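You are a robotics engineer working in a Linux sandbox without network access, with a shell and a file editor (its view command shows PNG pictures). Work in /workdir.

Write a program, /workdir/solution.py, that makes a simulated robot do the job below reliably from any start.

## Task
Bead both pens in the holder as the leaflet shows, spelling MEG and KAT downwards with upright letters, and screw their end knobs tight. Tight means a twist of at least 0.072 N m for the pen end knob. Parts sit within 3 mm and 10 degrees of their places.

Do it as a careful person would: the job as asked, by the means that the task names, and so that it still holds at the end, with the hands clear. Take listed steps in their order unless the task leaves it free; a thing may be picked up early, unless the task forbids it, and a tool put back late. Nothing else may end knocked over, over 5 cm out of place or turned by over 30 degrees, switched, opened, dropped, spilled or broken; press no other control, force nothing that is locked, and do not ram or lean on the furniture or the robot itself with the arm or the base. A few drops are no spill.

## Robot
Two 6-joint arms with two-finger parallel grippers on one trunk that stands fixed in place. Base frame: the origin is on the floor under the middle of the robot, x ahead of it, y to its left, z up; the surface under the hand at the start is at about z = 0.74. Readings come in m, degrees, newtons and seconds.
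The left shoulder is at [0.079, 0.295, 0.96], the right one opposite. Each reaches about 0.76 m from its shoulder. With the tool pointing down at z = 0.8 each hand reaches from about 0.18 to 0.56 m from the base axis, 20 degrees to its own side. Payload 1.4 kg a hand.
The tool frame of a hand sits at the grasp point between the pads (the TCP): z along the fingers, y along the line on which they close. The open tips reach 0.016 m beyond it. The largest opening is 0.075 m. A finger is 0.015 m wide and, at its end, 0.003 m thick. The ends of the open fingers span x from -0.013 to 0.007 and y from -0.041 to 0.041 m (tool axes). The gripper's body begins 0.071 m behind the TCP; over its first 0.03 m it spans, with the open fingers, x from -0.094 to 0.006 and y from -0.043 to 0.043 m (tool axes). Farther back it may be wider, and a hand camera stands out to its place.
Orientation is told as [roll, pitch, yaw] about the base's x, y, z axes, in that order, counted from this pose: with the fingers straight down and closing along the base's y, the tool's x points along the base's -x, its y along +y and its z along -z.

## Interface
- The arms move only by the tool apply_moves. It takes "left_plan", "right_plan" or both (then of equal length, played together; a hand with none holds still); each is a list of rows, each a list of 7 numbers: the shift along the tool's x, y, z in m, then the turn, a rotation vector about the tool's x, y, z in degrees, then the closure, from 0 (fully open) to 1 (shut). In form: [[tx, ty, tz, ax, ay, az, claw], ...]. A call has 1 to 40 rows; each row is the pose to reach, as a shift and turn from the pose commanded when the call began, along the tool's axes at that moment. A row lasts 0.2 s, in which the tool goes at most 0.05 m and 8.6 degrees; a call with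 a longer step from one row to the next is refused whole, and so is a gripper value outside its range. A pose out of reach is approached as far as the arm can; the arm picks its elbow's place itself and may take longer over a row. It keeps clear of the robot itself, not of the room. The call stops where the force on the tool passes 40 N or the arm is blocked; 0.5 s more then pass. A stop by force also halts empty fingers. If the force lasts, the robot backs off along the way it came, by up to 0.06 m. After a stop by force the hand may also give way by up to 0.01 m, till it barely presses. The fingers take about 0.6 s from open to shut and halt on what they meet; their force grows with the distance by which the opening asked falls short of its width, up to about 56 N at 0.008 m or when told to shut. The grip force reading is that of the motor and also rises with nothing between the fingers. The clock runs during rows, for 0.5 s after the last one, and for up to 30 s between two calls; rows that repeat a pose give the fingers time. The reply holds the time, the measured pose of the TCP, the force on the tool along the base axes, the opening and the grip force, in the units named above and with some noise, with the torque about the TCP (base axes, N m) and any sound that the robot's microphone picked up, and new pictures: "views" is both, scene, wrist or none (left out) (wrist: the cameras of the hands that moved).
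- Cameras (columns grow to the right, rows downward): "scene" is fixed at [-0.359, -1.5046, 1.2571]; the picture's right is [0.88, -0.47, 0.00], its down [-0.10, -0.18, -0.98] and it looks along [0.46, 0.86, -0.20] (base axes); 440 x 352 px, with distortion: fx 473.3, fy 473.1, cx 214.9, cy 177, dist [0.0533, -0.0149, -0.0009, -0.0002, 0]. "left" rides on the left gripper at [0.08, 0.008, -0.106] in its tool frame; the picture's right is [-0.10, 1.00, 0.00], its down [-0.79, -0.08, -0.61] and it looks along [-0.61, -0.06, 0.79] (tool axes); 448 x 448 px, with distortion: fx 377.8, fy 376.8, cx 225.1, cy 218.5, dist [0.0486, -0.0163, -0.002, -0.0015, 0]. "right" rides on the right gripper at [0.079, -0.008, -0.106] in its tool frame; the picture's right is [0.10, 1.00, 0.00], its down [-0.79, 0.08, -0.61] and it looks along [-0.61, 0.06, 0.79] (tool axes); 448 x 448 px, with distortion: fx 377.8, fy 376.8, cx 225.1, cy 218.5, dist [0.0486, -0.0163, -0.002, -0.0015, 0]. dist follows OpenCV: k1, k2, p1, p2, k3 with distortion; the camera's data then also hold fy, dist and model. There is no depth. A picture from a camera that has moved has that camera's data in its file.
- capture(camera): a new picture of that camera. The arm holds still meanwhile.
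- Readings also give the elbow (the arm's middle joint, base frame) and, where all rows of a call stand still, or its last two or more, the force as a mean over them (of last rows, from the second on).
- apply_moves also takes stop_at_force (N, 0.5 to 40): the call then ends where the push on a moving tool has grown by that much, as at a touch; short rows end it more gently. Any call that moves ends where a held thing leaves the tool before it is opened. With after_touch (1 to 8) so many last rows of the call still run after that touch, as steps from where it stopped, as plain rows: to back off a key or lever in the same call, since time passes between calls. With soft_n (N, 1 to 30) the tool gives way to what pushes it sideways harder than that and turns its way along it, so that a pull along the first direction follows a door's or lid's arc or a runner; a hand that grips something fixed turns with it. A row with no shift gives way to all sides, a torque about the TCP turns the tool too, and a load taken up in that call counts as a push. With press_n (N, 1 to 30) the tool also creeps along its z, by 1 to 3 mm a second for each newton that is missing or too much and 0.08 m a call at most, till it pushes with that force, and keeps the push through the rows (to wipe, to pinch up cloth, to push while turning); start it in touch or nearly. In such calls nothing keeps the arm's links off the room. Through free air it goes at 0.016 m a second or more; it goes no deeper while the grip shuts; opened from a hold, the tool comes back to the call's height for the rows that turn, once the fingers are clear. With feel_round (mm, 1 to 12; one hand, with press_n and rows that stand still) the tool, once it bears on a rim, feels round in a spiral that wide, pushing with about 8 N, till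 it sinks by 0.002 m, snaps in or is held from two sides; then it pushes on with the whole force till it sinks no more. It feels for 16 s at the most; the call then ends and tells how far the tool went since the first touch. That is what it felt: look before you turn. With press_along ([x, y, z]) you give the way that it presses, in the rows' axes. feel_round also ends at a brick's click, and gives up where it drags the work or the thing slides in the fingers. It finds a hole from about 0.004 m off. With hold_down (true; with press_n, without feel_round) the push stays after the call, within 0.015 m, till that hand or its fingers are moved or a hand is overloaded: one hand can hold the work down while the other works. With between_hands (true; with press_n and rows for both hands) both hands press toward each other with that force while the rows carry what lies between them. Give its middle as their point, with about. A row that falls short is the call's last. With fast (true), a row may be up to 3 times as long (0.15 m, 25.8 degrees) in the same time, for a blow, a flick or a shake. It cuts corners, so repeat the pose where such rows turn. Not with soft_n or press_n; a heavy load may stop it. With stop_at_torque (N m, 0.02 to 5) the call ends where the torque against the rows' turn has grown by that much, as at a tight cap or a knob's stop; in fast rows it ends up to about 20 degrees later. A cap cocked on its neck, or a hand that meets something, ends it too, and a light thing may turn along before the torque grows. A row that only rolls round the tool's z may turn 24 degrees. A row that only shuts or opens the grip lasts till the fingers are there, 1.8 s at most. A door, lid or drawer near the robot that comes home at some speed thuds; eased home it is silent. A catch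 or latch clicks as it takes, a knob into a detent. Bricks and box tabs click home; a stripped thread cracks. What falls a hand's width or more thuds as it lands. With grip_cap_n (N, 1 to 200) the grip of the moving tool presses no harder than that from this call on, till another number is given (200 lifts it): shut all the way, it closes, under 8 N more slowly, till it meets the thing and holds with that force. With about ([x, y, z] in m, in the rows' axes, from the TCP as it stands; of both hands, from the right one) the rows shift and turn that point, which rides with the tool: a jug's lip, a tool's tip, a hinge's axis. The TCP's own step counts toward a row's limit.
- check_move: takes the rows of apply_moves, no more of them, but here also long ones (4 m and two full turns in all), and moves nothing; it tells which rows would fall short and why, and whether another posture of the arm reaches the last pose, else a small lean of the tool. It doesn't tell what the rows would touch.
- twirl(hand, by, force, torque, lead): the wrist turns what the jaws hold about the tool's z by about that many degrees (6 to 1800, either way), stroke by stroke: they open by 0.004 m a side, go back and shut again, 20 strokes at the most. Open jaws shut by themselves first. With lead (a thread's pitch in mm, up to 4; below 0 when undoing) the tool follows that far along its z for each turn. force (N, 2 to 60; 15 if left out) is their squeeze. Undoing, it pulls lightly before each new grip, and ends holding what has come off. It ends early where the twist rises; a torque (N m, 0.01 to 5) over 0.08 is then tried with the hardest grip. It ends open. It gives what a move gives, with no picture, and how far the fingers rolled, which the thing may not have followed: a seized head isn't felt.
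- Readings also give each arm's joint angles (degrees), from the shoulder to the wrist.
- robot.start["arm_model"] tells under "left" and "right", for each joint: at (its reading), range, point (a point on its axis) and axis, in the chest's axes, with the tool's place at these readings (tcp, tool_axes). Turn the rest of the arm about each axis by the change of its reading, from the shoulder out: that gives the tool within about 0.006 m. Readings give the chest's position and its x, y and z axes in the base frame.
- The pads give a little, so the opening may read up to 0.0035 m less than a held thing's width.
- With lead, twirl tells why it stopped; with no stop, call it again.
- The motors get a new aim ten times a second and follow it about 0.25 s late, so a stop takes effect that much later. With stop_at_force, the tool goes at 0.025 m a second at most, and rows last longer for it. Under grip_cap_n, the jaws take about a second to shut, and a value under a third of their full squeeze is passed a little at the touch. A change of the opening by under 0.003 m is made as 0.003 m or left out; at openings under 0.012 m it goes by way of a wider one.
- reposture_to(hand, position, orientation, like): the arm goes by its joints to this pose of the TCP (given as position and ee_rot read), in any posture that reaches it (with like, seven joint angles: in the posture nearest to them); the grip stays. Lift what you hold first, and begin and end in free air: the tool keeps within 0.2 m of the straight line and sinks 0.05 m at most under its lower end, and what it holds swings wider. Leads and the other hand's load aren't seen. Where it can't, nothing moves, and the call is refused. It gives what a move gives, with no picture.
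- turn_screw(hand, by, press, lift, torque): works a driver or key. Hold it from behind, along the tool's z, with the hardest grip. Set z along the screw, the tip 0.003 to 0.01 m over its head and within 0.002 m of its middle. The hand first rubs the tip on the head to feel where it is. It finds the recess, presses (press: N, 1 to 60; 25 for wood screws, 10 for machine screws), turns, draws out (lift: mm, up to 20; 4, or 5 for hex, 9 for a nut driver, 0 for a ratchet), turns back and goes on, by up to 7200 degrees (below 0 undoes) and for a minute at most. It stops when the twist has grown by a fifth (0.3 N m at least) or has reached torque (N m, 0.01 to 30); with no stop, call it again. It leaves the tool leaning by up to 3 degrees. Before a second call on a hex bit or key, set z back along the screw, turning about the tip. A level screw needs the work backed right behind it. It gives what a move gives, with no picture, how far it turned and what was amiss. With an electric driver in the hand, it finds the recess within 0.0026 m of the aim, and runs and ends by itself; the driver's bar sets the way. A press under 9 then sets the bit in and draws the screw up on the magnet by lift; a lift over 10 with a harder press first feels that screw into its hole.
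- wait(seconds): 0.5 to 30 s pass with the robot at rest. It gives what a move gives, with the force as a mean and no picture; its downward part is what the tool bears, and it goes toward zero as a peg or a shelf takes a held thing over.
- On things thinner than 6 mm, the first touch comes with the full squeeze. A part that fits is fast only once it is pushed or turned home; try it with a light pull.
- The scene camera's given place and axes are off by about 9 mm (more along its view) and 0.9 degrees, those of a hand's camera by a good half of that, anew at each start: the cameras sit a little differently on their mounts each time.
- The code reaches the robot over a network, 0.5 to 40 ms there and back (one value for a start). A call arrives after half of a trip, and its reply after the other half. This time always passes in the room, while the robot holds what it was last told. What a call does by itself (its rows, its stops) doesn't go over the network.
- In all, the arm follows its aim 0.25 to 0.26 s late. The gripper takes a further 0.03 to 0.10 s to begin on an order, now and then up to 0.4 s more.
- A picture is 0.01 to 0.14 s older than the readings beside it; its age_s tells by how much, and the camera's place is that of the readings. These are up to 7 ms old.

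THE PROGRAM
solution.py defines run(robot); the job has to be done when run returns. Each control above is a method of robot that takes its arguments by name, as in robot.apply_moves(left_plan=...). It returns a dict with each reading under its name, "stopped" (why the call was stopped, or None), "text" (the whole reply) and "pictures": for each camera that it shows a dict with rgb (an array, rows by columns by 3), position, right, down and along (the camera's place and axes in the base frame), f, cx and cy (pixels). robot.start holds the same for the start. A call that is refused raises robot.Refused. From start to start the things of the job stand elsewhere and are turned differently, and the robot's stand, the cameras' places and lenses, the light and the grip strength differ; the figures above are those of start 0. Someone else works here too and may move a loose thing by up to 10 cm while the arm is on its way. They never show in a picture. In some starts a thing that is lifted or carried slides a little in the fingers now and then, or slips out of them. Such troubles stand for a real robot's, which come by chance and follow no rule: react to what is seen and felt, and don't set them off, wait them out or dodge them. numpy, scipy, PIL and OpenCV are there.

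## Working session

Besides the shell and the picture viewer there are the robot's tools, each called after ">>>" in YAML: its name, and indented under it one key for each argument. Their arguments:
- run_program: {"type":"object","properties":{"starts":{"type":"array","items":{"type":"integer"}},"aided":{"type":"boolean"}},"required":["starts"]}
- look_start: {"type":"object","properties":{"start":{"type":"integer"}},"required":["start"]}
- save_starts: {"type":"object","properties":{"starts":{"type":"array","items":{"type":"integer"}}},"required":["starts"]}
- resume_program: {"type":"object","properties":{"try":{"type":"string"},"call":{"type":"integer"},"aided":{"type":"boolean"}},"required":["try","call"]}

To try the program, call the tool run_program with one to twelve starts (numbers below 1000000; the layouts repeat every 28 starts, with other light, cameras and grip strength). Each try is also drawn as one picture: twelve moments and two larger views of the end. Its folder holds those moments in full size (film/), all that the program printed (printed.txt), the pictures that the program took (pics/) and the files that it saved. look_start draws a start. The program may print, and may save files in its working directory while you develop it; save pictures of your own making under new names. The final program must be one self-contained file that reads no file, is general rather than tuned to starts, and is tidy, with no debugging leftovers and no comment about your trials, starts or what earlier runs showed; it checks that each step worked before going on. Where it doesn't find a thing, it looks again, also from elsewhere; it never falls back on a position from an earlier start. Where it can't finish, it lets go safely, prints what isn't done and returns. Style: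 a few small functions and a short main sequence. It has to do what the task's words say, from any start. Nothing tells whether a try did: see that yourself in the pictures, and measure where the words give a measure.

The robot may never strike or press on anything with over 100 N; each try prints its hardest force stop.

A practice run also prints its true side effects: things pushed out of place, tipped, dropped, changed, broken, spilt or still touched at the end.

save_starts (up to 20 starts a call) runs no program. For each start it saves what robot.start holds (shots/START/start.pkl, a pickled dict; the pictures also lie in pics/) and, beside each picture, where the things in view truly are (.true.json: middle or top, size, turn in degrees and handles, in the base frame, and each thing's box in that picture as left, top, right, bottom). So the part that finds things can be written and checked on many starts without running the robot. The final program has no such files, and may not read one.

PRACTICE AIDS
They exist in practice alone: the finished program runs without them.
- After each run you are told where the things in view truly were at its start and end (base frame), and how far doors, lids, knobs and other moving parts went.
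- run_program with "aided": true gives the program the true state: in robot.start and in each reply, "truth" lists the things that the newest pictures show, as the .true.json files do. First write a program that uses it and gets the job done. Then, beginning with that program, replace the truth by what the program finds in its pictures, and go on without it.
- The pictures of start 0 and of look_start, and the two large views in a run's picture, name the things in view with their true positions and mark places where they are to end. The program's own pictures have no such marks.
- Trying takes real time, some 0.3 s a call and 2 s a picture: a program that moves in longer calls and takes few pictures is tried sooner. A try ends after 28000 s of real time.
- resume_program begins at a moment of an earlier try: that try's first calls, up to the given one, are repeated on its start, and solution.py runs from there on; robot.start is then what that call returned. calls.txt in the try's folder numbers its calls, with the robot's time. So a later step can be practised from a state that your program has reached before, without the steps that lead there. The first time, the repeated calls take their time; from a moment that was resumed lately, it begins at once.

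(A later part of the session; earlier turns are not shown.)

```bash
cd /workdir; cat parts/50_find.py parts/55_bench.py parts/58_survey.py
```

```text
# ---------------------------------------------------------------- finding things

CELL = 2 * MM
GRID = np.moveaxis(np.mgrid[0.12:0.86:CELL, -0.52:0.64:CELL, 0:1], 0, -1)[:, :, 0]
HUES = {"red": 0, "orange": 24, "yellow": 48, "green": 134, "teal": 184, "blue": 222, "purple": 268, "pink": 332}


def overhead(shots, layer, points):
    """The median of a layer of the pictures at some points; 0 where fewer than two shots see them."""
    values = np.sort([np.where(shot.sees(points), sample(layer(shot), shot.pixels(points)), np.nan) for shot in shots], 0)
    count = np.isfinite(values).sum(0, keepdims=True)
    return np.where(count > 1, np.take_along_axis(values, np.maximum(count - 1, 0) // 2, 0), 0)[0].astype(np.float32)


def peaks(scores, apart, least):
    """The cells that score highest in their surroundings, best first."""
    smooth = cv2.GaussianBlur(scores, (0, 0), 0.7)
    cells = np.argwhere((smooth == cv2.dilate(smooth, np.ones((int(2 * apart / CELL) + 1,) * 2))) & (smooth > least))
    return sorted(map(tuple, cells), key=lambda cell: -smooth[cell])


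def watching(shots, place, most=8):
    """The nearest shots that see a place."""
    around = place + ring(4 * MM, corners=4)
    return sorted((shot for shot in shots if shot.sees(around).all()), key=lambda shot: np.linalg.norm(shot.eye - place))[:most]


def colour_at(shots, place):
    """The name of the colour of a small thing, or grey."""
    disc = np.vstack([ring(radius * MM, corners=12) for radius in (2, 3.5, 5)])
    colours, light = [], []
    for shot in shots:
        seen = sample(shot.rgb, shot.pixels(place + disc @ shot.camera[:3, :3].T))
        colours.append(seen * shot.arm.balance)
        light.append(seen.mean(1) / np.median(shot.rgb[shot.clear > 0]))
    colours = np.vstack(colours)
    fullness = np.ptp(colours, axis=1) / (colours.max(1) + 20)
    if np.percentile(fullness, 70) < 0.2:
        return "black" if np.median(light) < 0.65 else "grey"
    telling = colours[(fullness >= np.median(fullness)) & (colours.max(1) <= max(240, np.median(colours.max(1))))]
    hues = cv2.cvtColor(np.float32(telling[None]), cv2.COLOR_RGB2HSV)[0, :, 0]
    return min(HUES, key=lambda name: np.minimum(np.abs(wrap(hues - HUES[name], 360)), 30).sum())


def woodness(shot):
    _, red, yellow = np.moveaxis(shot.lab, -1, 0)
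    return np.float32((yellow > 12) & (red > -0.3 * yellow) & (red < yellow))


def lightness(shot):
    return shot.lab[..., 0] - np.median(shot.lab[..., 0][shot.clear > 0])


def find_block(shots, shape, layer, where=True):
    """The pose of a block that stands out from the table in a layer of the pictures; its x points away from the robot."""
    size = np.ptp(shape[0], axis=0)
    points = GRID + (TABLE + size[2]) * Z
    seen = np.minimum(overhead(shots, layer, points), overhead(shots, layer, GRID + (TABLE + 5 * MM) * Z))
    yaws, scores = np.arange(-90, 90, 5) * DEG, []
    for yaw in yaws:
        beyond = Box(pose(axes=turn(Z, yaw)), size / 2).distance(GRID[:71, :71] * 2 - GRID[35, 35] * 2)
        inside, outside = beyond < 0, (beyond > 2 * CELL) & (beyond < 6 * CELL)
        kernel = cv2.resize(inside / inside.sum() - outside / outside.sum(), (141, 141))
        scores.append(cv2.filter2D(seen, -1, kernel))
    found = [(None, 0.0)]
    for cell in peaks(np.max(scores, 0) * where, 40 * MM, 0)[:3]:
        guess, own = pose(points[cell], turn(Z, yaws[np.argmax(scores, 0)[cell]])), watching(shots, points[cell], 12)
        guess, _ = fit(own, shape, guess, upright(4 * MM, 5 * MM, 3 * DEG), reach=8)
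        found.append(fit(own, shape, guess, upright(MM, MM, DEG, DEG)))
    frame, strength = max(found, key=lambda result: result[1])
    note('block', np.ptp(shape[0], axis=0), None if frame is None else frame[:3, 3], [round(f[1], 2) for f in found])
    if strength < 0.4:
        raise Trouble("the holder, the rack or the peg board was not found")
    return frame


def levelling(points, heights):
    """The shift and tip that bring some points to their known heights."""
    middle = points.mean(0)
    terms = np.c_[np.ones(len(points)), (points - middle)[:, :2]]
    plane = least_squares(lambda plane: softened((terms @ plane + points[:, 2] - heights) / MM), np.zeros(3), x_scale=MM).x
    return shifted(pose(middle), np.array([0, 0, plane[0], plane[2], -plane[1], 0])) @ pose(-middle)


def shape_of(name):
    return CUBE if name in LETTERS else KNOB if name == "knob" else ROUND


@dataclass(eq=False)
class Piece:
    """A bead or a knob; the z of its pose runs along its hole, towards its proper top."""
    name: str
    pose: np.ndarray
    strength: float = 0.0

    @property
    def shape(self):
        return shape_of(self.name)

    @property
    def place(self):
        return self.pose[:3, 3]

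    @property
    def middle(self):
        """The point by which it is taken."""
        return self.place

    @property
    def flats(self):
        """The directions, in its own frame, in which the pads can lie flat on it."""
        return np.r_[np.eye(3), -np.eye(3)] if self.shape is CUBE else ring(1, corners=72)

    @property
    def best_lean(self):
        """The tilt of the tool that suits it best."""
        return (47 if self.shape is PEN else 42 if self.shape is KNOB else 33) * DEG

    @property
    def mouth(self):
        return self.point(self.shape[0][:, 2].min())

    @property
    def stands(self):
        return (abs(self.pose[2, 2]) if self.shape is ROUND else self.pose[2, 2]) > 0.9

    def point(self, height):
        return self.place + height * self.pose[:3, 2]

    def carried(self, frame):
        return replace(self, pose=frame @ self.pose)

    def parts(self, shot):
        """The body, and the ends that are turned towards the camera."""
        towards = unit(shot.eye - self.place) @ self.pose[:3, 2]
        return self.shape[:1] + [end for end in self.shape[1:] if np.sign(end[0, 2]) * towards > 0.15]

    def fitted(self, shots, doubt, **options):
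        frame, strength = fit(shots, self.parts, self.pose, doubt, **options)
        return replace(self, pose=frame, strength=strength)

    def spotted(self, shot, reach, turns=(0, 0, 0)):
        """The piece where one shot shows it; its distance from the camera is left as it was."""
        rough = replace(self, pose=spot(shot, self.parts(shot), self.pose, reach))
        shifts = np.c_[across(rough.middle - shot.eye) * MM, np.zeros((2, 3))]
        return rough.fitted([shot], np.r_[shifts, np.diag(np.r_[0, 0, 0, turns])[3:]], wobble=0)


@dataclass(eq=False)
class Pen(Piece):
    """A pen, with the names of the beads on it."""
    beads: list = field(default_factory=list)
    shape, flats = PEN, ring(1, corners=12)[1::2]

    @property
    def middle(self):
        return self.point(58 * MM)

    @property
    def tip(self):
        return self.point(PEN_LENGTH)

    @property
    def seat(self):
        """The height over the foot at which the next bead comes to rest."""
        return COLLAR + BEAD * len(self.beads)

    def parts(self, shot):
        stack = [shape_of(name)[0] + (COLLAR + (k + 0.5) * BEAD) * Z for k, name in enumerate(self.beads)]
        return PEN[:2] + stack + [np.maximum(part, [-1, -1, self.seat]) for part in PEN[2:]]


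def stroke(*corners):
    return np.reshape(corners, (-1, 2))


# The letter on each colour of cube, as strokes in mm, and whether it is darker (-1) or lighter (1) than the cube.
LETTERS = {"red": (1, [stroke(-3, -3.7, -3, 3.7, 0, -3.5, 3, 3.7, 3, -3.7)]),
           "yellow": (-1, [stroke(2.8, 3.5, -2.4, 3.5, -2.4, -3.5, 2.8, -3.5), stroke(-2.4, 0, 2.4, 0)]),
           "green": (1, [stroke(3, 2, 1.5, 3.6, -1, 3.6, -3.1, 1.6, -3.1, -1.6, -1, -3.6, 1.5, -3.6, 3.2, -2.3, 3.2, -0.3, 0.5, -0.3)]),
           "orange": (-1, [stroke(-2.5, 3.7, -2.5, -3.7), stroke(2.6, 3.7, -2.5, -1.2), stroke(-0.7, 0.5, 2.8, -3.7)]),
           "purple": (1, [stroke(-3.1, -3.7, 0, 3.7, 3.1, -3.7), stroke(-2, -1.6, 2, -1.6)]),
           "blue": (1, [stroke(-3, 3.5, 3, 3.5), stroke(0, 3.5, 0, -3.7)]),
           "pink": (1, [stroke(-2.5, -3.7, -2.5, 3.5, 2, 3.5, 2.7, 1.7, 2, 0, -2.5, 0), stroke(0.5, 0, 2.8, -3.7)])}
WAYS_UP = Rotation.from_rotvec(np.array([0 * X, X, -X, Y, -Y, 2 * X]) * np.pi / 2).as_matrix()


def pattern(values):
    return unit(np.ravel(values - np.mean(values)) + 1e-9)


def read_cube(shots, cube):
    """The cube with its pose turned so that its letters, as the shots show them, stand along z."""
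    ink, strokes = LETTERS[cube.name]
    along, up = np.meshgrid(*[np.linspace(-5.5, 5.5, 23)] * 2)
    letter = cv2.polylines(np.zeros((23, 23), np.float32), [np.int32(16 * (2 * line + 11)) for line in strokes], False, ink, 2, shift=4)
    letter, hole = (pattern(cv2.GaussianBlur(face, (0, 0), 1.3)) for face in (letter, -np.float32(np.hypot(along, up) < 2.7)))
    faces = [(turn(Z, k * np.pi / 2), letter) for k in range(4)] + [(turn(Y, side * np.pi / 2), hole) for side in (1, -1)]

    def likeness(frame):
        total = 0
        for (axes, expected), shot in product(faces, shots):
            face = frame @ pose(axes=axes)
            points = carry(face, np.dstack([np.full_like(up, 7), along, up]) * MM)
            width = unit(shot.eye - cube.place) @ face[:3, 0] / np.linalg.norm(shot.eye - cube.place)
            if width > 0.8 and shot.sees(points).all():
                total += width ** 2 * pattern(sample(shot.lab, shot.pixels(points))[..., 0]) @ expected
        return total

    frames = cube.pose @ pose(axes=WAYS_UP)
    return replace(cube, pose=max(frames, key=likeness))


def best_fit(shots, name, place):
    """A piece of some kind, fitted in the way that suits the shots best: standing, lying and turned."""
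    if name in LETTERS:
        ways = [turn(Z, yaw * DEG) for yaw in (0, 30, 60)]
    else:
        ways = [np.eye(3)] + [turn(Z, yaw * DEG) @ turn(Y, np.pi / 2) for yaw in range(0, 360 if name == "knob" else 180, 45)]
    fits = [Piece(name, pose(place, axes)).fitted(shots[:5], upright(2.5 * MM, MM, 15 * DEG), reach=3, most=24) for axes in ways]
    best = max(fits, key=lambda piece: piece.strength + 0.15 * piece.stands)
    if name in LETTERS:
        best = read_cube(shots, best)
    return best.fitted(shots, upright(MM, 1.5 * MM, 4 * DEG), reach=1.5)


def identify(shots, place):
    """The piece that lies about at a place."""
    colour = colour_at(shots, place)
    piece = best_fit(shots, "white" if colour == "grey" else colour, place)
    return best_fit(shots, "knob", place) if colour == "grey" and piece.strength < 1.35 else piece


# ---------------------------------------------------------------- what is known of the bench

BOARD_TOP = TABLE + 8 * MM
BEAM = Box(pose((0.045, 0, 0.823)), np.array([0.12, 0.44, 0.033]))
SIDE_WALL = 0.46


class Bench:
    """The arms, and where the things are."""

    def __init__(self, robot):
        self.arms = self.left, self.right = Arm(robot, "left"), Arm(robot, "right")
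        self.holder = self.rack = self.board = None
        self.sockets, self.pens, self.pieces, self.clutter, self.looks = {}, {}, [], [], 0

    def other(self, arm):
        return self.right if arm is self.left else self.left

    @property
    def heading(self):
        return yaw_of(self.holder)

    @property
    def tabs(self):
        return box_round(self.holder, in_mm(block(24, 194, -46, -39)))

    def floor(self, points):
        """The height of what things stand on at some points."""
        flat = points * [1, 1, 0] + self.board[2, 3] * Z
        return np.where(box_round(self.board, BOARD).distance(flat) < MM, BOARD_TOP, TABLE)

    def remember(self, piece):
        if piece.shape is PEN:
            self.pens[piece.name] = piece
        else:
            self.pieces.append(piece)

    def forget(self, piece):
        self.pens = {name: pen for name, pen in self.pens.items() if pen is not piece}
        self.pieces = [other for other in self.pieces if other is not piece]

    def boxes(self, but=None):
        """The large things, without one that is being handled and the board that it stands on."""
        wall = Box(pose(axes=self.holder[:3, :3]) @ pose((SIDE_WALL + 1) * Y), np.array([2, 1, 2]))
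        boxes = [BEAM, wall, self.tabs, box_round(self.holder, HOLDER), box_round(self.rack, RACK)]
        if but is None or self.floor(but.place) == TABLE:
            boxes.append(box_round(raised(self.board, 2 * MM), BOARD))
        return boxes + [box_round(pen.pose, in_mm(block(17, 17, 0, 165))) for pen in self.pens.values() if pen is not but]

    def balls(self, but=None):
        """The small things, as rows of x, y, z and radius."""
        pieces = [np.r_[piece.place, 9.5 * MM] for piece in self.pieces if piece is not but]
        return np.reshape(pieces + [np.r_[place, 18 * MM] for place in self.clutter], (-1, 4))

    def find_blocks(self, shots):
        away = np.linalg.norm((GRID - self.holder[:3, 3])[..., :2], axis=-1)
        self.rack = find_block(shots, RACK, woodness, (away > 0.08) & (away < 0.36))
        self.board = find_block(shots, BOARD, lightness, (away > 0.1) & (away < 0.33))
        for arm in self.arms:
            arm.screens[:] = [box_round(self.holder, HOLDER), box_round(self.rack, RACK)]

    def level(self, shots):
        """Sets the calibration level by the tops of the blocks."""
        blocks = ((self.holder, HOLDER), (self.rack, RACK), (self.board, BOARD))
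        corners = np.vstack([carry(frame, shape[1]) for frame, shape in blocks])
        heights = np.repeat([TABLE + np.ptp(shape[0][:, 2]) for _, shape in blocks], 8)
        change = levelling(corners, heights)
        for arm in self.arms:
            arm.stand = change @ arm.stand
        for shot in shots:
            shot.tool = change @ shot.tool
        self.holder, self.rack, self.board = [pose((change @ frame)[:3, 3], turn(Z, yaw_of(frame))) for frame, _ in blocks]

    def read_dots(self, shots):
        """Notes which socket belongs to which colour."""
        for socket in SOCKETS:
            dot = carry(self.holder, (socket + DOT)[None])[0]
            facing = sorted(watching(shots, dot, 30), key=lambda shot: unit(shot.eye - dot) @ self.holder[:3, 0])
            self.sockets[colour_at(facing[:3], dot)] = carry(self.holder, socket[None])[0]

    def find_pens(self, shots):
        """Notes the pens that stand in the rack."""
        for hole in carry(self.rack, RACK_HOLES):
            guess = pose(hole - 34 * MM * Z, self.rack[:3, :3] @ turn(Z, 30 * DEG))
            own = watching(shots, hole + 25 * MM * Z)
            if len(own) > 1:
                pen = Pen(colour_at(own, hole + 20 * MM * Z), guess).fitted(own, upright(1.5 * MM, MM, 0, 2 * DEG), reach=4)
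                note('pen', pen.name, pen.place, pen.pose[:3, 2], round(pen.strength, 2))
                if pen.name in self.sockets and pen.strength > 0.6:
                    self.pens[pen.name] = pen

    def find_pieces(self, shots):
        """Notes all that looks like a bead or a knob, and where the table is cluttered with other things."""
        points = GRID + (self.floor(GRID) + 7 * MM)[..., None] * Z
        spots = overhead(shots, lambda shot: shot.spottiness, points)
        busy = cv2.medianBlur(np.uint8(100 * spots), 25) / 100 - np.median(spots[spots > 0])
        self.pieces, self.clutter = [], []
        for cell in peaks(spots, 12 * MM, 0.6):
            own = watching(shots, points[cell])
            if busy[cell] > 0.1:
                self.clutter.append(points[cell])
            elif len(own) > 1 and self.tabs.distance(points[cell]) > 5 * MM:
                self.pieces.append(identify(own, points[cell]))
        for p in self.pieces: note('piece', p.name, p.place, 'up', p.pose[2, 2].round(1), round(p.strength, 2))


# ---------------------------------------------------------------- the first look round

# For the left arm: x, y and z of the tool, its heading, tilt and roll in degrees, and the closure.
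SURVEY = np.array([(0.24, 0.22, 0.99, 0, 0, 0, 0.9), (0.22, 0.26, 1.0, 35, 0, 0, 0.25), (0.38, 0.26, 0.965, 15, 0, 0, 0.25),
                   (0.5, 0.25, 0.96, 10, 15, 0, 0.25), (0.44, 0.27, 0.96, -10, 25, 25, 0.9), (0.45, 0.28, 0.96, -55, 10, 0, 0.25),
                   (0.52, 0.2, 0.955, -25, 12, 0, 0.25), (0.56, 0.1, 0.96, -15, 32, 0, 0.9), (0.48, 0.06, 0.96, 0, 20, -25, 0.25),
                   (0.36, -0.02, 0.96, 30, 12, 0, 0.25), (0.41, 0.12, 0.955, -10, 0, 0, 0.25), (0.33, 0.15, 0.98, -20, 42, 0, 0.9),
                   (0.3, 0.1, 0.97, 40, 8, 0, 0.9), (0.25, 0.05, 0.99, 0, 0, 0, 0.25), (0.27, 0.24, 0.98, -45, 5, 0, 0.25)])


def resting(arm):
    return pose((0.21, 0.31 * arm.side, 1.07), aim(0, 25 * DEG))


def sweep(arm, swing):
    """Shots of the table from well above the things, with the pattern swung about the arm's shoulder."""
    shots, swung = [], pose(arm.base, turn(Z, swing)) @ pose(-arm.base)
    for x, y, z, heading, tilt, roll, arm.claw in SURVEY:
        arm.glide(swung @ pose((x, y * arm.side, z), aim(heading * arm.side * DEG, tilt * DEG, roll * arm.side * DEG)))
        shots.append(arm.look())
    arm.glide(resting(arm))
    return shots


def survey(bench, inwards):
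    return [shot for arm in bench.arms for shot in sweep(arm, -arm.side * inwards)]


def survey_aside(bench, inwards):
    """More shots where the work stands off to one side."""
    arm = bench.left if bench.heading > 0 else bench.right
    return sweep(arm, bench.heading - arm.side * inwards) if abs(bench.heading) > 20 * DEG else []


def take_stock(bench, inwards):
    """Calibrates the arms and finds everything."""
    for arm in bench.arms:
        arm.glide(resting(arm))
    shots = survey(bench, inwards)
    calibrate(bench.arms, shots)
    bench.holder = find_block(shots, HOLDER, woodness)
    more = survey_aside(bench, inwards)
    if more:
        shots += more
        calibrate(bench.arms, shots)
        bench.holder = find_block(shots, HOLDER, woodness)
    bench.find_blocks(shots)
    bench.level(shots)
    bench.read_dots(shots)
    bench.find_pens(shots)
    bench.find_pieces(shots)
    checkpoint((bench, shots), 'survey')
    if set(bench.sockets) != set(NAMES):
        raise Trouble("the dots on the holder were not read")


def look_again(bench):
    """Finds the loose things anew, from other places than before."""
    bench.looks += 1
    inwards = bench.looks % 3 * 7 * DEG
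    park(bench)
    shots = survey(bench, inwards) + survey_aside(bench, inwards)
    bench.find_blocks(shots)
    bench.find_pens(shots)
    bench.find_pieces(shots)
    checkpoint((bench, shots), 'again')
```

```bash
cd /workdir; cat parts/60_travel.py parts/65_grasp.py parts/68_fetch.py
```

```text
# ---------------------------------------------------------------- keeping clear of things

# The hand as balls: x, y, z and radius in the tool's frame.
FINGER_BALLS = np.vstack([np.interp([0, 0.07, 0.16, 0.28, 0.45, 0.7, 1], [0, 1], [0, 1])[:, None] * np.subtract(root, tip) + tip
                          for tip, root in [((3.5, 1, 11.5, 3), (-6, 12, -55, 14)), ((1, 1, 11.5, 3), (-32, 12, -55, 14)),
                                            ((-1.5, 1, 11.5, 3), (-62, 12, -55, 14))]]) * MM
BODY_BALLS = np.array([(x, y, -88, 23) for x in (-15, -44, -75) for y in (-27, 0, 27)]
                      + [(-44, 0, -125, 40), (-44, 0, -166, 40), (-95, 0, -170, 36), (86, 0, -114, 21), (55, 0, -122, 14), (25, 0, -126, 14)]) * MM
HIGH, ARMS_APART = 0.97, 50 * MM


def as_balls(arm, motors, width):
    """The centres, in each posture, and the radii of balls that stand for the hand, its load and the forearm."""
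    frames = [arm.stand @ frame for frame in links(arm.base, motors + arm.bend(motors))]
    fingers = [(FINGER_BALLS + [0, width / 2, 0, 0]) * [1, side, 1, 1] for side in (1, -1)]
    load = [np.r_[arm.held.point(height), 8 * MM] for height in np.arange(0, np.vstack(arm.held.shape)[:, 2].max(), BEAD)] if arm.held else []
    balls = np.vstack([BODY_BALLS, *load, *fingers])
    forearm = np.linspace(0.4, 1, 5)[:, None] * FOREARM
    centres = [carry(frames[-1], balls[:, :3]), carry(frames[2], forearm), carry(frames[3], WRIST[None] / 2)]
    return np.concatenate(centres, -2), np.r_[balls[:, 3], [35 * MM] * 6]


def clearance(bench, arm, motors, width, but=None):
    """How far an arm keeps from the things, the other arm and (but for the fingertips) the table, in each posture."""
    centres, radii = as_balls(arm, motors, width)
    other = bench.other(arm)
    balls = np.r_[bench.balls(but), np.column_stack(as_balls(other, other.motors, other.read("grip_width"))) + [0, 0, 0, ARMS_APART]]
    distances = [np.where(radii > 8 * MM, centres[..., 2] - bench.floor(centres), 1)] + [box.distance(centres) for box in bench.boxes(but)]
    distances.append([(cdist(own, balls[:, :3]) - balls[:, 3]).min(1) for own in centres])
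    return (np.min(distances, 0) - radii).min(-1)


def lifted(arm, tool, height):
    """A pose above the given one, drawn in towards the arm as far as its reach asks."""
    inwards = unit((arm.base - tool[:3, 3]) * [1, 1, 0])
    shifts = np.linspace(0, 0.2, 21)[:, None] * inwards + max(height - tool[2, 3], 0) * Z
    choices = pose(shifts) @ tool
    return choices[np.argmax(arm.reaches(choices))] if arm.reaches(choices).any() else tool


def travel(bench, arm, goal, but=None):
    """Takes the tool to a pose by the way that best keeps clear of everything."""
    start, ways = arm.tool, []
    width = max(arm.read("grip_width"), OPENING * (1 - arm.claw))
    for leaving, arriving in product((0, 0.84, HIGH, HIGH + 0.1), repeat=2):
        stops = [arm.motors, *arm.motors_for(np.array([lifted(arm, start, leaving), lifted(arm, goal, arriving), goal]))]
        motors = np.vstack([np.linspace(a, b, 100) for a, b in zip(stops, stops[1:])])
        gaps = clearance(bench, arm, motors[::4], width, but)
        lengths = np.linalg.norm(np.diff(np.r_[motors[::4], motors[-1:]], axis=0), axis=1)
        ways.append((lengths @ (1 + 300 * np.exp(-gaps / (7 * MM))), gaps.min(), motors))
    _, gap, motors = min(ways, key=lambda way: way[0])
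    note('travel', arm.name, goal[:3, 3].round(3), 'gap', round(gap / MM)) if gap < 8 * MM else 0
    stopped = arm.follow(motors)
    if stopped or np.linalg.norm(difference(arm.tool, goal)[:3]) > 25 * MM:
        raise Trouble(f"the {arm.name} arm was held up on its way")


def park(bench, *arms):
    """Draws the arms back, first the one that is less in the thick of things."""
    for arm in sorted(arms or bench.arms, key=lambda arm: -np.linalg.norm(arm.tool[:3, 3] - bench.holder[:3, 3])):
        if np.linalg.norm(difference(arm.tool, resting(arm))[:3]) > 30 * MM:
            travel(bench, arm, resting(arm))


# ---------------------------------------------------------------- looking closely

# Points in the tool's frame: where a thing sits in the pads, and where things are seen well from near and from farther off.
PAD, NEAR, FAR = np.array([[2.2, 0, 9.9], [15, 0, 50], [0, 0, 145]]) * MM
GAPE = 28 * MM


def tool_at(point, axes, pad=PAD):
    """The tool poses with some axes that put a point of the hand at a point in the room."""
    return pose(point - (axes @ pad[..., None])[..., 0], axes)


def bearing(arm, place):
    return np.arctan2(*(place - arm.base)[1::-1])


def hindrance(bench, arm, tools, but=None, approach=0 * Z):
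    """For each tool pose a cost that grows near other things, there and on the approach, and as the elbow straightens."""
    pairs, costs = np.array([tools, pose(approach) @ tools]), np.full(len(tools), np.inf)
    usable = arm.reaches(pairs.reshape(-1, 4, 4)).reshape(2, -1).all(0)
    if usable.any():
        motors = arm.motors_for(pairs[:, usable].reshape(-1, 4, 4))
        gaps = clearance(bench, arm, motors, GAPE, but).reshape(2, -1).min(0)
        slack = motors[:, 2].reshape(2, -1).min(0) - JOINT_RANGE[0, 2]
        costs[usable] = np.where(gaps > 0, 20 * np.exp(-np.abs(gaps) / (3 * MM)), np.inf) + np.exp(-slack / (10 * DEG))
    return costs


def viewpoints(bench, arm, place, spot, tilt, heading=None, count=1):
    """Tool poses that show a place well, each from another side, at about a tilt and a heading."""
    ways, tilts, scales = all_ways(bearing(arm, place) + np.arange(-100, 101, 10) * DEG, np.arange(-10, 66, 5) * DEG, [1, 1.3, 1.7, 2.3, 3.2])
    tools = tool_at(place, aim(ways, tilts), spot * scales[:, None])
    eyes = (tools @ arm.mount)[:, :3, 3]
    boxes = [box for box in bench.boxes() if box.distance(place) > 8 * MM]
    hidden = np.mean([np.any([box.hides(eyes, point) for box in boxes], 0) for point in place + ring(12 * MM, corners=6)], 0)
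    costs = 3 * hindrance(bench, arm, tools) + 20 * hidden + 2 * np.abs(tilts - tilt) + scales
    costs += 0.3 * np.abs(ways - bearing(arm, place)) if heading is None else 3 * np.abs(wrap(ways - heading))
    if costs.min() == np.inf:
        raise Trouble(f"the {arm.name} hand cannot get a look at {place.round(2)}")
    chosen, sights = [], unit(eyes - place)
    for _ in range(count):
        chosen.append(np.argmin(costs))
        costs += 5 * np.exp((sights @ sights[chosen[-1]] - 1) / 0.1)
    note('  views', arm.name, [(round(ways[k] / DEG), round(tilts[k] / DEG), scales[k], round(hidden[k], 1)) for k in chosen])
    return tools[sorted(chosen, key=lambda k: ways[k])]


def look_round(bench, arm, place, spot=NEAR, tilt=35 * DEG, count=3):
    """Shots of a place from several sides."""
    shots, arm.claw = [], 0.4
    for tool in viewpoints(bench, arm, place, spot, tilt, count=count):
        travel(bench, arm, tool)
        shots.append(arm.look())
    return shots


def examine(bench, arm, piece):
    """Takes a close look at what was noted as a piece; returns what is there, or None."""
    shots = look_round(bench, arm, piece.place)
    seen = identify(shots, piece.fitted(shots, upright(3 * MM, 3 * MM), reach=8, wobble=1.5).place)
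    note('examine', piece.name, '->', seen.name, seen.place, ((seen.place - piece.place) / MM).round(1), 'up', seen.pose[2, 2].round(1), round(seen.strength, 2), 'true', true_offset(seen))
    checkpoint((shots, piece, seen), 'close')
    bench.forget(piece)
    if seen.strength < (1 if seen.shape is CUBE else 0.4):
        return None
    if abs(seen.place[2] - BEAD / 2 - bench.floor(seen.place)) > 7 * MM:
        bench.clutter.append(seen.place)
        return None
    bench.remember(seen)
    return seen


# ---------------------------------------------------------------- taking hold and setting down

def squared_up(piece, tools):
    """The piece's axes, seen from each tool once the pads lie flat on it, and the angles by which they turn it."""
    axes = np.swapaxes(tools[..., :3, :3], -1, -2) @ piece.pose[:3, :3]
    flats = (axes @ piece.flats[np.argmax(axes[..., 1, :] @ piece.flats.T, -1), :, None])[..., 0]
    angles = np.arccos(np.minimum(flats[..., 1], 1)) * (piece.shape is not ROUND)
    return turn(unit(np.cross(flats, Y) + 1e-12), angles) @ axes, angles


def lean_of(piece, axes):
    """The tilt of the tool at which a piece, held with the given axes, is nearest to upright."""
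    lean = np.arctan2(-axes[..., 0, 2], -axes[..., 2, 2])
    return wrap(lean, np.pi) if piece.shape is ROUND else lean


def fits(bench, arm, piece, axes, socket, slack=0.0):
    """Whether a piece, held with the given axes, can be brought upright to its place over a socket."""
    leans = np.reshape(lean_of(piece, axes), -1)
    low, high = (43 * DEG, 56 * DEG) if piece.shape is PEN else (22 * DEG, 54 * DEG)
    farthest = socket + (0.08 if piece.shape is PEN else 0.135) * Z + (0.002 if slack else 0.008) * bench.holder[:3, 0]
    tools = tool_at(farthest, aim(np.full(len(leans), bench.heading), leans))
    return (np.abs(axes[..., 1, 2]) < 0.06) & (leans > low - slack) & (leans < high + slack) & arm.reaches(tools)


def over_floor(tools, floor):
    """Tool poses, raised where a fingertip would be under a height."""
    tips = carry(tools, np.vstack(both_fingers(FINGER[:1], 17 * MM)))[..., 2].min(-1)
    return pose(np.maximum(floor - tips, 0)[:, None] * Z) @ tools


def approach_to(piece, tools):
    """The shift from each grasp to where the hand waits before it: over a bead, and before a standing pen."""
    return -30 * MM * unit(tools[..., :3, 2] * [1, 1, 0] + 1e-9) if piece.shape is PEN and piece.stands else 16 * MM * Z


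def best_grasp(bench, arm, piece, socket):
    """The cost and the tool pose of the best grasp: one that fits the pen, else one that stands the piece up, else any."""
    side = min((piece.pose[:3, :3] @ piece.flats.T).T, key=lambda flat: abs(flat[2]))
    headings, tilts, rolls = all_ways(np.arctan2(side[1], side[0]) + np.arange(0, 360, 10) * DEG,
                                      np.arange(-40, 71, 5) * DEG, np.array([0, 15, -15, 30, -30, 45, -45, 60, -60]) * DEG)
    tools = over_floor(tool_at(piece.middle, aim(headings, tilts, rolls)), piece.middle[2] - BEAD / 2)
    axes, twists = squared_up(piece, tools)
    leans = lean_of(piece, axes)
    costs = np.minimum(np.where(np.abs(leans - 5 * DEG) < 56 * DEG, 6, 12) + 15 * axes[:, 1, 2] ** 2, 12)
    costs = np.where(fits(bench, arm, piece, axes, socket) & (rolls == 0), 3 * np.abs(leans - piece.best_lean), costs)
    costs += (60 if piece.shape is PEN else 12) * twists ** 2 + 15 * tools[:, 2, 1] ** 2 + 0.5 * wrap(headings - bearing(arm, piece.place)) ** 2
    costs += hindrance(bench, arm, tools, piece, approach_to(piece, tools))
    k = np.argmin(costs); note('  grasp', arm.name, piece.name, round(costs[k], 1), 'h/t/r/twist/lean', (np.array([wrap(headings[k]), tilts[k], rolls[k], twists[k], leans[k]]) / DEG).round())
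    return costs.min(), tools[np.argmin(costs)]


def holds(arm):
    return arm.held is not None and 7 * MM < arm.read("grip_width") < 20 * MM


def check_hold(arm):
    """Makes sure that the piece is still in the fingers, and notes how it sits there."""
    shot = arm.look()
    if not holds(arm):
        raise Trouble(f"the {arm.held.name} piece is not in the fingers")
    view = shot.from_hand()
    view.clear = np.ones_like(shot.clear)
    before = arm.held
    arm.held = arm.held.spotted(view, 4 * MM, (0, (5 if arm.held.shape is CUBE else 1.5) * DEG, 0))
    note('hold', arm.held.name, (arm.held.middle / MM).round(1), 'moved', (difference(before.pose, arm.held.pose) / [MM, MM, MM, DEG, DEG, DEG]).round(1), round(arm.held.strength, 2), shot.width, 'true', true_offset(arm.held.carried(arm.tool)))
    return shot


def pick(bench, arm, piece, tool):
    """Takes a piece with the tool about in the given pose, and lifts it clear."""
    arm.claw = 1 - GAPE / OPENING
    travel(bench, arm, pose(approach_to(piece, tool)) @ tool, but=None if piece.shape is PEN else piece)
    seen = piece.spotted(arm.look(), 6 * MM)
    note('pick', piece.name, ((seen.middle - piece.middle) / MM).round(1), round(seen.strength, 2), round(piece.strength, 2))
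    if seen.strength < 0.5 * piece.strength:
        raise Trouble(f"the {piece.name} piece is no longer where it was")
    arm.settle(pose(seen.middle - piece.middle) @ tool, within=0.8 * MM)
    axes, middle = squared_up(seen, arm.tool)[0], seen.carried(inverse(arm.tool)).middle * [1, 0, 1]
    arm.held = replace(seen, pose=pose(middle, axes) @ pose(-seen.carried(inverse(seen.pose)).middle))
    arm.open_to(0)
    bench.forget(piece)
    arm.line(raised(arm.tool, 55 * MM if piece.shape is PEN else 20 * MM))
    check_hold(arm)


def free_spot(bench, arm):
    """A free place on the table before the holder that an arm reaches from all sides."""
    along, aside = all_ways(np.arange(-0.23, -0.09, 0.01), np.arange(-0.5, 0.3, 0.01))
    spots = carry(bench.holder, np.c_[along, aside, 0 * along]) * [1, 1, 0] + (TABLE + BEAD / 2) * Z
    room = np.min([box.distance(spots) for box in bench.boxes()] + [np.linalg.norm(spots - ball[:3], axis=1) for ball in bench.balls()], 0)
    own, other = (np.linalg.norm((spots - each.base)[:, :2], axis=1) for each in (arm, bench.other(arm)))
    return spots[np.argmin(np.exp(-room / (25 * MM)) + 3 * np.abs(own - 0.32) + other)]


def set_down(bench, arm):
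    """Sets the held piece on a free spot: upright if it can, else with its top towards the arm."""
    spot, held = free_spot(bench, arm), arm.held
    headings, tilts, rolls = all_ways(np.arange(-90, 91, 15) * DEG, np.arange(-40, 51, 5) * DEG, np.arange(-60, 61, 15) * DEG)
    axes = aim(bearing(arm, spot) + headings, tilts, rolls)
    ups = axes @ held.pose[:3, 2]
    slants = np.arccos(np.clip(np.abs(ups[:, 2]) if held.shape is ROUND else ups[:, 2], -1, 1))
    lowest = ((held.shape[0] + held.place @ held.pose[:3, :3]) @ np.swapaxes(axes @ held.pose[:3, :3], 1, 2))[..., 2].min(1)
    tools = tool_at(spot, axes, held.middle)
    tools[:, 2, 3] = TABLE - lowest
    tools = over_floor(tools, TABLE)
    costs = 25 * wrap(slants, np.pi / 2) ** 2 + 7 * np.round(slants / (np.pi / 2)) + 2 * ups @ unit((spot - arm.base) * [1, 1, 0]) * (slants > 1)
    costs += 10 * tools[:, 2, 1] ** 2 + 0.3 * headings ** 2 + 0.3 * rolls ** 2 + hindrance(bench, arm, tools, approach=25 * MM * Z)
    tool = tools[np.argmin(costs)]
    k = np.argmin(costs); note('set down', held.name, spot, round(costs[k], 1), 'h/t/r/slant', (np.array([headings[k], tilts[k], rolls[k], slants[k]]) / DEG).round())
    travel(bench, arm, raised(tool, 25 * MM))
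    arm.settle(tool, within=1.5 * MM)
    bench.remember(arm.held.carried(arm.tool))
    release(arm, 25 * MM * Z)


def release(arm, way):
    """Opens the fingers and draws them back."""
    arm.open_to(GAPE, grip_cap_n=200)
    arm.held = None
    arm.line(pose(way) @ arm.tool)


# ---------------------------------------------------------------- fetching

COLOURLESS = ("white", "black", "knob")


def examine_pen(bench, arm, pen):
    shots = look_round(bench, arm, pen.point(0.08), FAR / 1.5, 45 * DEG)
    seen = pen.fitted(shots, upright(3 * MM, MM, 0, 2 * DEG), reach=8, wobble=1.5)
    note('examine pen', pen.name, ((seen.middle - pen.middle) / MM).round(1), round(seen.strength, 2), 'true', true_offset(seen))
    checkpoint((shots, pen, seen), 'close')
    bench.forget(pen)
    if seen.strength < 0.6 or colour_at(shots, seen.middle) != pen.name:
        return None
    bench.remember(seen)
    return seen


def candidates(bench, name):
    """What may be the thing of some name, the likeliest first."""
    if name in NAMES:
        return [bench.pens[name]] if name in bench.pens else []
    alike = [piece for piece in bench.pieces if piece.name == name or (name in COLOURLESS and piece.name in COLOURLESS)]
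    return sorted(alike, key=lambda piece: (piece.name != name, np.linalg.norm(piece.place - bench.holder[:3, 3])))


def find(bench, name, socket):
    """The arm that takes a thing best, and the thing as that arm has seen it from close by."""
    for again in (False, True):
        if again:
            look_again(bench)
        for piece in candidates(bench, name):
            costs = [best_grasp(bench, arm, piece, socket)[0] for arm in bench.arms]
            if min(costs) < np.inf:
                arm = bench.arms[np.argmin(costs)]
                park(bench, bench.other(arm))
                seen = (examine_pen if piece.shape is PEN else examine)(bench, arm, piece)
                if seen and seen.name == name:
                    return arm, seen
    raise Trouble(f"no {name} piece was found within reach")


def fetch(bench, name, socket):
    """Takes a thing so that it can go to its place over a socket, first setting it down better where needed."""
    for _ in range(5):
        park(bench)
        arm, piece = find(bench, name, socket)
        cost, tool = best_grasp(bench, arm, piece, socket)
        if cost < np.inf:
            pick(bench, arm, piece, tool)
            if fits(bench, arm, arm.held, arm.held.pose[:3, :3], socket, slack=3 * DEG).all():
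                return arm
            put_away(bench, arm)
    raise Trouble(f"the {name} piece could not be taken as needed")


def put_away(bench, arm):
    """Returns a held pen to the rack, and sets any other piece on the table."""
    if arm.held.shape is not PEN:
        return set_down(bench, arm)
    others = [pen.place for pen in bench.pens.values()] + [bench.holder[:3, 3]]
    hole = max(carry(bench.rack, RACK_HOLES), key=lambda hole: cdist([hole], others).min())
    heading = bearing(arm, hole)
    insert(bench, arm, hole, heading + wrap(yaw_of(bench.rack) - heading, 60 * DEG))


def let_go(bench):
    """Puts down what a hand still holds, and draws the arms back."""
    for arm in bench.arms:
        if holds(arm):
            put_away(bench, arm)
        elif arm.read("grip_width") < 20 * MM:
            release(arm, 0 * Z)
    park(bench)
```

```bash
cd /workdir; cat parts/70_pens.py parts/75_thread.py parts/80_knob.py parts/90_main.py; cat tools/dev.py tools/build.sh
```

```text
# ---------------------------------------------------------------- putting things in their places

def lower(arm, tool):
    """Goes straight down to a pose unless something bars the way; returns the height that is left."""
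    for _ in range(2):
        stopped = arm.line(tool, stop_at_force=12)
        note('lower', (difference(tool, arm.tool)[:3] / MM).round(1), arm.read('force'), bool(stopped))
        if not stopped:
            break
    return arm.tool[2, 3] - tool[2, 3]


def holding_up(arm, point, heading):
    """The tool pose that holds a piece upright with its lower end at a point."""
    return tool_at(point, aim(heading, lean_of(arm.held, arm.held.pose[:3, :3])), arm.held.mouth)


def insert(bench, arm, hole, heading):
    """Lowers the held pen into a hole and leaves it there, trying a little to each side where it does not go in."""
    travel(bench, arm, holding_up(arm, hole + 15 * MM * Z, heading))
    for x, y, twist in ((0, 0, 0), (-4, 0, 6), (4, 0, -6), (0, -4, 15), (0, 4, -15), (0, 0, 30)):
        check_hold(arm)
        over = holding_up(arm, hole + np.array([x, y, 6]) * MM, heading + twist * DEG)
        arm.settle(over, within=MM)
        if lower(arm, raised(over, PEN_FOOT - hole[2] - 6 * MM)) < 6 * MM:
            bench.remember(arm.held.carried(arm.tool))
            return release(arm, approach_to(arm.held, arm.tool) + 10 * MM * Z)
        arm.line(raised(over, 5 * MM))
    raise Trouble(f"the {arm.held.name} pen does not go into its hole")


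def sits(bench, goal):
    """Whether the hand that is nearest sees a thing in its place on the holder."""
    arm = min(bench.arms, key=lambda arm: np.linalg.norm(arm.tool[:3, 3] - goal.middle))
    arm.claw = 0.4
    travel(bench, arm, viewpoints(bench, arm, goal.middle, 1.3 * NEAR, 45 * DEG, bench.heading)[0])
    shot = arm.look()
    seen = goal.spotted(shot, 5 * MM)
    colour = colour_at([shot], seen.middle)
    note('sits', goal.name, colour, ((seen.middle - goal.middle) / MM).round(1), round(seen.strength, 2), 'true', true_offset(goal))
    checkpoint(([shot], goal, seen), 'sits')
    return seen.strength > 0.45 and colour in {"white": ["grey"], "knob": ["grey", "black"]}.get(goal.name, [goal.name])


def place(bench, goal, put):
    """Tries to put a thing in its place until it is seen there."""
    for _ in range(ATTEMPTS):
        try:
            put()
        except Trouble as trouble:
            note('TROUBLE', trouble)
            print(f"Trying again, as {trouble}.")
            let_go(bench)
        if sits(bench, goal):
            return
        note('NOT SEATED')
    raise Trouble(f"the {goal.name} piece is not in its place")


def seat_pen(bench, name):
    socket = bench.sockets[name]
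    goal = Pen(name, pose((*socket[:2], PEN_FOOT), bench.holder[:3, :3]))
    place(bench, goal, lambda: insert(bench, fetch(bench, name, socket), socket, bench.heading))
    bench.remember(goal)


# ---------------------------------------------------------------- threading

def held_from_side(shot, arm):
    """The piece that an arm holds, where a shot of the other hand shows it behind the nearer finger."""
    fingers = both_fingers(FINGER, arm.read("grip_width"))
    tool = spot(shot, fingers + [carry(arm.held.pose, arm.held.shape[0])], arm.tool, 8 * MM)
    nearer = fingers[int((shot.eye - tool[:3, 3]) @ tool[:3, 1] < 0)::2]
    shot.clear = shot.clear * cv2.erode(shot.without(nearer, tool), np.ones((3, 3), np.uint8))
    return arm.held.carried(tool).spotted(shot, 3 * MM)


def sighted(bench, arm, pen):
    """The way from the held piece's mouth to the pen's tip, from the cameras of both hands."""
    shots = check_hold(arm), bench.other(arm).look()
    held = arm.held.carried(arm.tool)
    rows, values = [], []
    for shot in shots:
        rod = pen.spotted(shot, 8 * MM, (DEG, DEG, 0))
        piece = held if shot.arm is arm else held_from_side(shot, arm)
        rows.append(across(rod.tip - shot.eye))
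        values.append(rows[-1] @ (rod.tip - piece.mouth))
        note(' ', shot.arm.name, 'rod', ((rod.tip - pen.tip) / MM).round(1), round(rod.strength, 2), 'piece', ((piece.place - held.place) / MM).round(1), round(piece.strength, 2))
    way, misfit = np.linalg.lstsq(np.vstack(rows), np.concatenate(values), rcond=None)[:2]
    note(' way', (way / MM).round(1), 'misfit', (np.sqrt(misfit) / MM).round(1), 'true', true_way(held, pen))
    checkpoint((shots, held, pen), 'sighted')
    return way


def line_up(bench, arm, pen, gap=4 * MM):
    """Brings the held piece upright and square just over a pen's tip, with the other hand watching from the side.

    Returns the tool pose at which the piece's mouth meets the tip.
    """
    travel(bench, arm, holding_up(arm, pen.tip + 12 * MM * Z, bench.heading), but=pen)
    watcher = bench.other(arm)
    watcher.claw = 0.9
    travel(bench, watcher, viewpoints(bench, watcher, pen.tip, FAR, 50 * DEG, bench.heading + arm.side * 50 * DEG)[0])
    for _ in range(5):
        way = sighted(bench, arm, pen)
        on_tip = holding_up(arm, arm.held.carried(arm.tool).mouth + way, bench.heading)
        if np.linalg.norm((way + gap * Z) * [1, 1, 0.3]) < 0.8 * MM:
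            break
        arm.settle(raised(on_tip, gap), within=0.5 * MM)
    return on_tip


def thread(bench, pen, name):
    """Fetches a bead and lowers it down a pen's rod, or fetches a knob and sets it on the tip."""
    arm = fetch(bench, name, bench.sockets[pen.name])
    entry, aside = (4 * MM, 2 * MM) if name == "knob" else (14 * MM, 4 * MM)
    for _ in range(ATTEMPTS):
        on_tip = line_up(bench, arm, pen)
        if lower(arm, raised(on_tip, -entry)) < 5 * MM and np.linalg.norm(sighted(bench, arm, pen)[:2]) < aside:
            if name != "knob":
                lower(arm, raised(on_tip, pen.seat - PEN_LENGTH))
            return release(arm, 15 * MM * Z - 30 * MM * bench.holder[:3, 0])
        note('MISSED')
        arm.line(raised(on_tip, 10 * MM))
    raise Trouble(f"the {name} piece does not go onto the {pen.name} pen")


def add_bead(bench, name):
    pen = bench.pens[name]
    bead = Piece(NAMES[name][len(pen.beads)], pen.pose @ pose((pen.seat + BEAD / 2) * Z))
    place(bench, bead, lambda: thread(bench, pen, bead.name))
    pen.beads.append(bead.name)


# ---------------------------------------------------------------- the knobs

STROKE, PITCH, THREAD = 90 * DEG, 0.7 * MM, 4.3 * MM
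# Squeezes in N, under which the knob slips in the pads at a growing twist, and twists in N m beyond the arm's own friction.
SQUEEZES, HOME, TIGHT = (20, 30, 40, 200), 0.045, 0.11
# The pen's play in its socket, and how far it winds up for each N m.
PEN_PLAY, WIND_UP = 6 * DEG, 75 * DEG


def best_swing(bench, arm, knob, pen):
    """The cost, the first heading and the tilt of the best clockwise stroke about a knob."""
    headings, choices = bearing(arm, knob.place) + np.arange(120, -121, -5) * DEG, []
    count = round(STROKE / (5 * DEG)) + 1
    for tilt in np.arange(30, 56, 5) * DEG:
        tools = tool_at(knob.place, aim(headings, np.full(len(headings), tilt)))
        costs = hindrance(bench, arm, tools, pen, 8 * MM * unit(knob.place - arm.base)) + 0.1 * (headings - bearing(arm, knob.place)) ** 2
        choices += [(costs[k:k + count].mean() + abs(tilt - 40 * DEG), headings[k], tilt) for k in range(len(headings) - count + 1)]
    return min(choices)


def stroke_knob(arm, tool_for, squeeze, friction):
    """Grips the knob and turns it by one stroke; returns the mean torque against it."""
    def swing(start, end):
        return arm.follow(arm.motors_for(tool_for(np.linspace(start, end, 100))))

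    arm.settle(tool_for(0), within=MM)
    arm.open_to(0, grip_cap_n=squeeze)
    if not 10 * MM < arm.read("grip_width") < 16 * MM:
        raise Trouble("the knob is not in the fingers")
    torques, stops = [], np.r_[0, np.linspace(STROKE / 3, STROKE, 6)]
    for start, end in zip(stops, stops[1:]):
        if swing(start, end):
            raise Trouble("the hand was stopped while turning the knob")
        torques.append(arm.read("moment")[2])
    twist = np.mean(torques) - friction
    note('stroke', squeeze, arm.read('grip_width'), arm.read('grasp_force'), torques, round(np.mean(torques), 3), round(twist, 3), arm.read('force'))
    eased = STROKE - (PEN_PLAY + WIND_UP * twist if twist > HOME else 0)
    if eased < STROKE:
        swing(STROKE, eased)
    arm.open_to(GAPE)
    swing(eased, 0)
    return np.mean(torques)


def tighten(bench, pen, knob):
    """Turns a knob home, and then with a growing squeeze until the twist is well over what is asked."""
    park(bench)
    arm = min(bench.arms, key=lambda arm: best_swing(bench, arm, knob, pen)[0])
    shots = look_round(bench, arm, knob.place, 1.3 * NEAR, 45 * DEG)
    capped = replace(pen, beads=pen.beads + ["knob"]).fitted(shots, upright(MM, 1.5 * MM, 0, DEG), reach=6, wobble=1.5)
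    knob = replace(knob, pose=capped.pose @ inverse(pen.pose) @ knob.pose)
    cost, heading, tilt = best_swing(bench, arm, knob, pen)
    note('tighten', arm.name, round(cost, 1), round(heading / DEG), round(tilt / DEG), ((capped.tip - pen.tip) / MM).round(1), round(capped.strength, 2), 'true', true_offset(knob))
    checkpoint((shots, pen, capped), 'capped')
    if cost == np.inf:
        raise Trouble("no arm can turn the knob")
    arm.claw = 1 - GAPE / OPENING
    travel(bench, arm, tool_at(knob.place + 20 * MM * Z, aim(heading, tilt)), but=pen)
    torques, level = [], 0
    while len(torques) < 45:
        middle = knob.place - min(len(torques) * PITCH * STROKE / (2 * np.pi), THREAD) * Z
        friction = np.median(torques) if len(torques) > 3 else np.inf
        torques.append(stroke_knob(arm, lambda angle: tool_at(middle, aim(heading - angle, tilt + 0 * angle)), SQUEEZES[level], friction))
        if len(torques) % 8 == 0: arm.look(); note('  knob', true_things(pen))
        twist = torques[-1] - friction
        if level and (twist > TIGHT or (twist > 0.7 * TIGHT and level == len(SQUEEZES) - 1)):
            return release(arm, 25 * MM * Z)
        level = min(level + 1, len(SQUEEZES) - 1) if twist > HOME else 0
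    raise Trouble("the knob does not come tight")


def screw_on(bench, name):
    pen = bench.pens[name]
    knob = Piece("knob", pen.pose @ pose((PEN_LENGTH + 4.7 * MM) * Z))
    for attempt in range(ATTEMPTS):
        if not (attempt and sits(bench, knob)):
            place(bench, knob, lambda: thread(bench, pen, "knob"))
        try:
            return tighten(bench, pen, knob)
        except Trouble as trouble:
            note('TROUBLE', trouble)
            print(f"Trying again, as {trouble}.")
            let_go(bench)
    raise Trouble(f"the knob of the {name} pen is not tight")


# ---------------------------------------------------------------- the job

def prepare(bench):
    for attempt in range(ATTEMPTS):
        try:
            return take_stock(bench, attempt * 5 * DEG)
        except Trouble as trouble:
            note('TROUBLE', trouble)
            print(f"Looking again, as {trouble}.")
    raise Trouble("the things for the job were not found")


def leaflet_steps(bench):
    """What is to be done, in order: the words for it, the function and the pen."""
    nearest_first = sorted(NAMES, key=lambda name: bench.pens[name].place @ bench.holder[:3, 0] if name in bench.pens else np.inf)
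    return ([(f"the {name} pen into the holder", seat_pen, name) for name in nearest_first]
            + [(f"the {beads[k]} bead onto the {name} pen", add_bead, name) for k in range(5) for name, beads in NAMES.items()]
            + [(f"a knob tight onto the {name} pen", screw_on, name) for name in NAMES])


def work(bench, steps):
    while steps:
        note('STEP', steps[0][0]); checkpoint((bench, len(steps)), 'step')
        _, step, name = steps[0]
        step(bench, name)
        steps.pop(0)
    note('FINISHED'); checkpoint((bench, 0), 'step'); final_report(bench)
    park(bench)


def run(robot):
    bench = Bench(robot)
    steps = leaflet_steps(bench)
    try:
        prepare(bench)
        steps = leaflet_steps(bench)
        work(bench, steps)
    except (Trouble, robot.Refused) as trouble:
        note('GIVING UP', _tb.format_exc())
        print(f"Stopping, as {trouble}. Not done: {'; '.join(words for words, _, _ in steps[:2])}.")
        if bench.board is not None:
            let_go(bench)


# ================= development wrapper (not part of the final program)
import pickle as _pk, time as _tm, os as _os, traceback as _tb, builtins as _bi
np.set_printoptions(precision=4, suppress=True, linewidth=220)
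class _Rec:
    def __init__(s, robot):
        s._r = robot; s.start = robot.start; s.Refused = robot.Refused; s.log = [('start', {}, robot.start)]; s.notes = []
    def __getattr__(s, name):
        def call(*a, **k):
            r = getattr(s._r, name)(*a, **k)
            s.log.append((name, k, r))
            return r
        return call
_REC = None
def note(*a):
    _REC.notes.append(f'[{len(_REC.log)-1 + _BASE}] ' + ' '.join(str(x) for x in a))
import sys as _sys, types as _ty
def _register():
    m = _ty.ModuleType('sol'); m.__dict__.update(globals()); _sys.modules['sol'] = m
    for c in list(globals().values()):
        if isinstance(c, type) and c.__module__ == globals().get('__name__', 'builtins') and c.__name__ in ('Arm', 'Shot', 'Box', 'Piece', 'Bench', 'Pen', 'Grasp', 'Trouble'): c.__module__ = 'sol'
class _P(_pk.Pickler):
    def persistent_id(s, o): return 'robot' if isinstance(o, _Rec) else None
class _U(_pk.Unpickler):
    def persistent_load(s, i): return _REC
def checkpoint(obj, tag=''):
    _register(); n = len(_REC.log)-1 + _BASE
    _P(open(f'ck_{n:04d}.pkl', 'wb')).dump(obj); note('checkpoint', tag)
def restore(run, n):
    global _BASE
    _register(); _BASE = n; _REC.log[0][1]['base'] = n
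    return _U(open(f'/workdir/runs/{run}/ck_{n:04d}.pkl', 'rb')).load()
def true_offset(piece):
    key = piece.name + ' pen' if piece.shape is PEN else 'knob' if piece.name == 'knob' else piece.name + ' '
    place = piece.point(PEN_LENGTH / 2) if piece.shape is PEN else piece.place
    T = [t for n, k, r in _REC.log[-1:] for t in r.get('truth', []) if key in t['name'] and (piece.shape is PEN or not t['name'].endswith('pen'))]
    if not T: return None
    t = min(T, key=lambda t: np.linalg.norm(t['centre'] - place))
    return ((t['centre'] - place) / MM).round(), 'yaw', t['yaw'], round(yaw_of(piece.pose) / DEG), 'tilt', t['tilt'], round(np.arccos(np.clip(piece.pose[2, 2], -1, 1)) / DEG)
def _truths(): return [t for n, k, r in _REC.log[-2:] for t in r.get('truth', [])]
def true_way(held, pen):
    key = 'knob' if held.name == 'knob' else held.name + ' '
    P = [t for t in _truths() if t['name'] == pen.name + ' pen']; B = [t for t in _truths() if key in t['name'] and not t['name'].endswith('pen')]
    if not P or not B: return None
    b = min(B, key=lambda t: np.linalg.norm(t['centre'] - held.place)); p = P[-1]
    socket = np.array(p['centre'])
    return (np.r_[socket[:2] - b['centre'][:2], p['foot_top_z'][1] - b['foot_top_z'][0]] / MM).round(), 'yaw', b['yaw'], 'tilt', b['tilt'], p['tilt']
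def true_things(pen):
    T = {(t['name'], round(t['centre'][2], 2)): t for t in _truths() if np.hypot(*(t['centre'] - pen.place)[:2]) < .02}
    return [(t['name'].split()[0], t['foot_top_z'][0], t['yaw'], t['tilt']) for t in sorted(T.values(), key=lambda t: t['centre'][2])]
def final_report(bench):
    if 'truth' not in _REC.start: return
    park(bench)
    for pen in bench.pens.values():
        arm = bench.left
        travel(bench, arm, viewpoints(bench, arm, pen.point(.12), FAR, 45 * DEG, bench.heading)[0]); arm.look()
        note('RESULT', pen.name, true_things(pen))
def truth(name):
    return [t for n, k, r in _REC.log[-1:] for t in r.get('truth', []) if name in t['name']]
Shot.__getstate__ = lambda s: {k: v for k, v in s.__dict__.items() if k not in ('lab', 'slopes', 'clear', 'spottiness')}
_BASE = 0
_run = run
def run(robot):
    global _REC
    _REC = _Rec(robot); t0 = _tm.time()
    try:
        globals().get('experiment', _run)(_REC)
    except Exception:
        note(_tb.format_exc()); _bi.print(_tb.format_exc()[-500:])
    finally:
        for n, k, r in _REC.log:
            for p in r.get('pictures', {}).values():
                if not isinstance(p['rgb'], bytes): p['rgb'] = cv2.imencode('.png', p['rgb'])[1].tobytes()
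        _pk.dump(_REC.log, open('log.pkl', 'wb'))
        open('notes.txt', 'w').write('\n'.join(_REC.notes) + '\n')
        _bi.print('real', round(_tm.time() - t0), 's; pictures', sum(len(r.get('pictures', {})) for n, k, r in _REC.log))
#!/bin/bash
# build.sh [experiment file]: development build
cd /workdir; cat parts/*.py tools/dev.py $1 > solution.py; python3 -m py_compile solution.py
```

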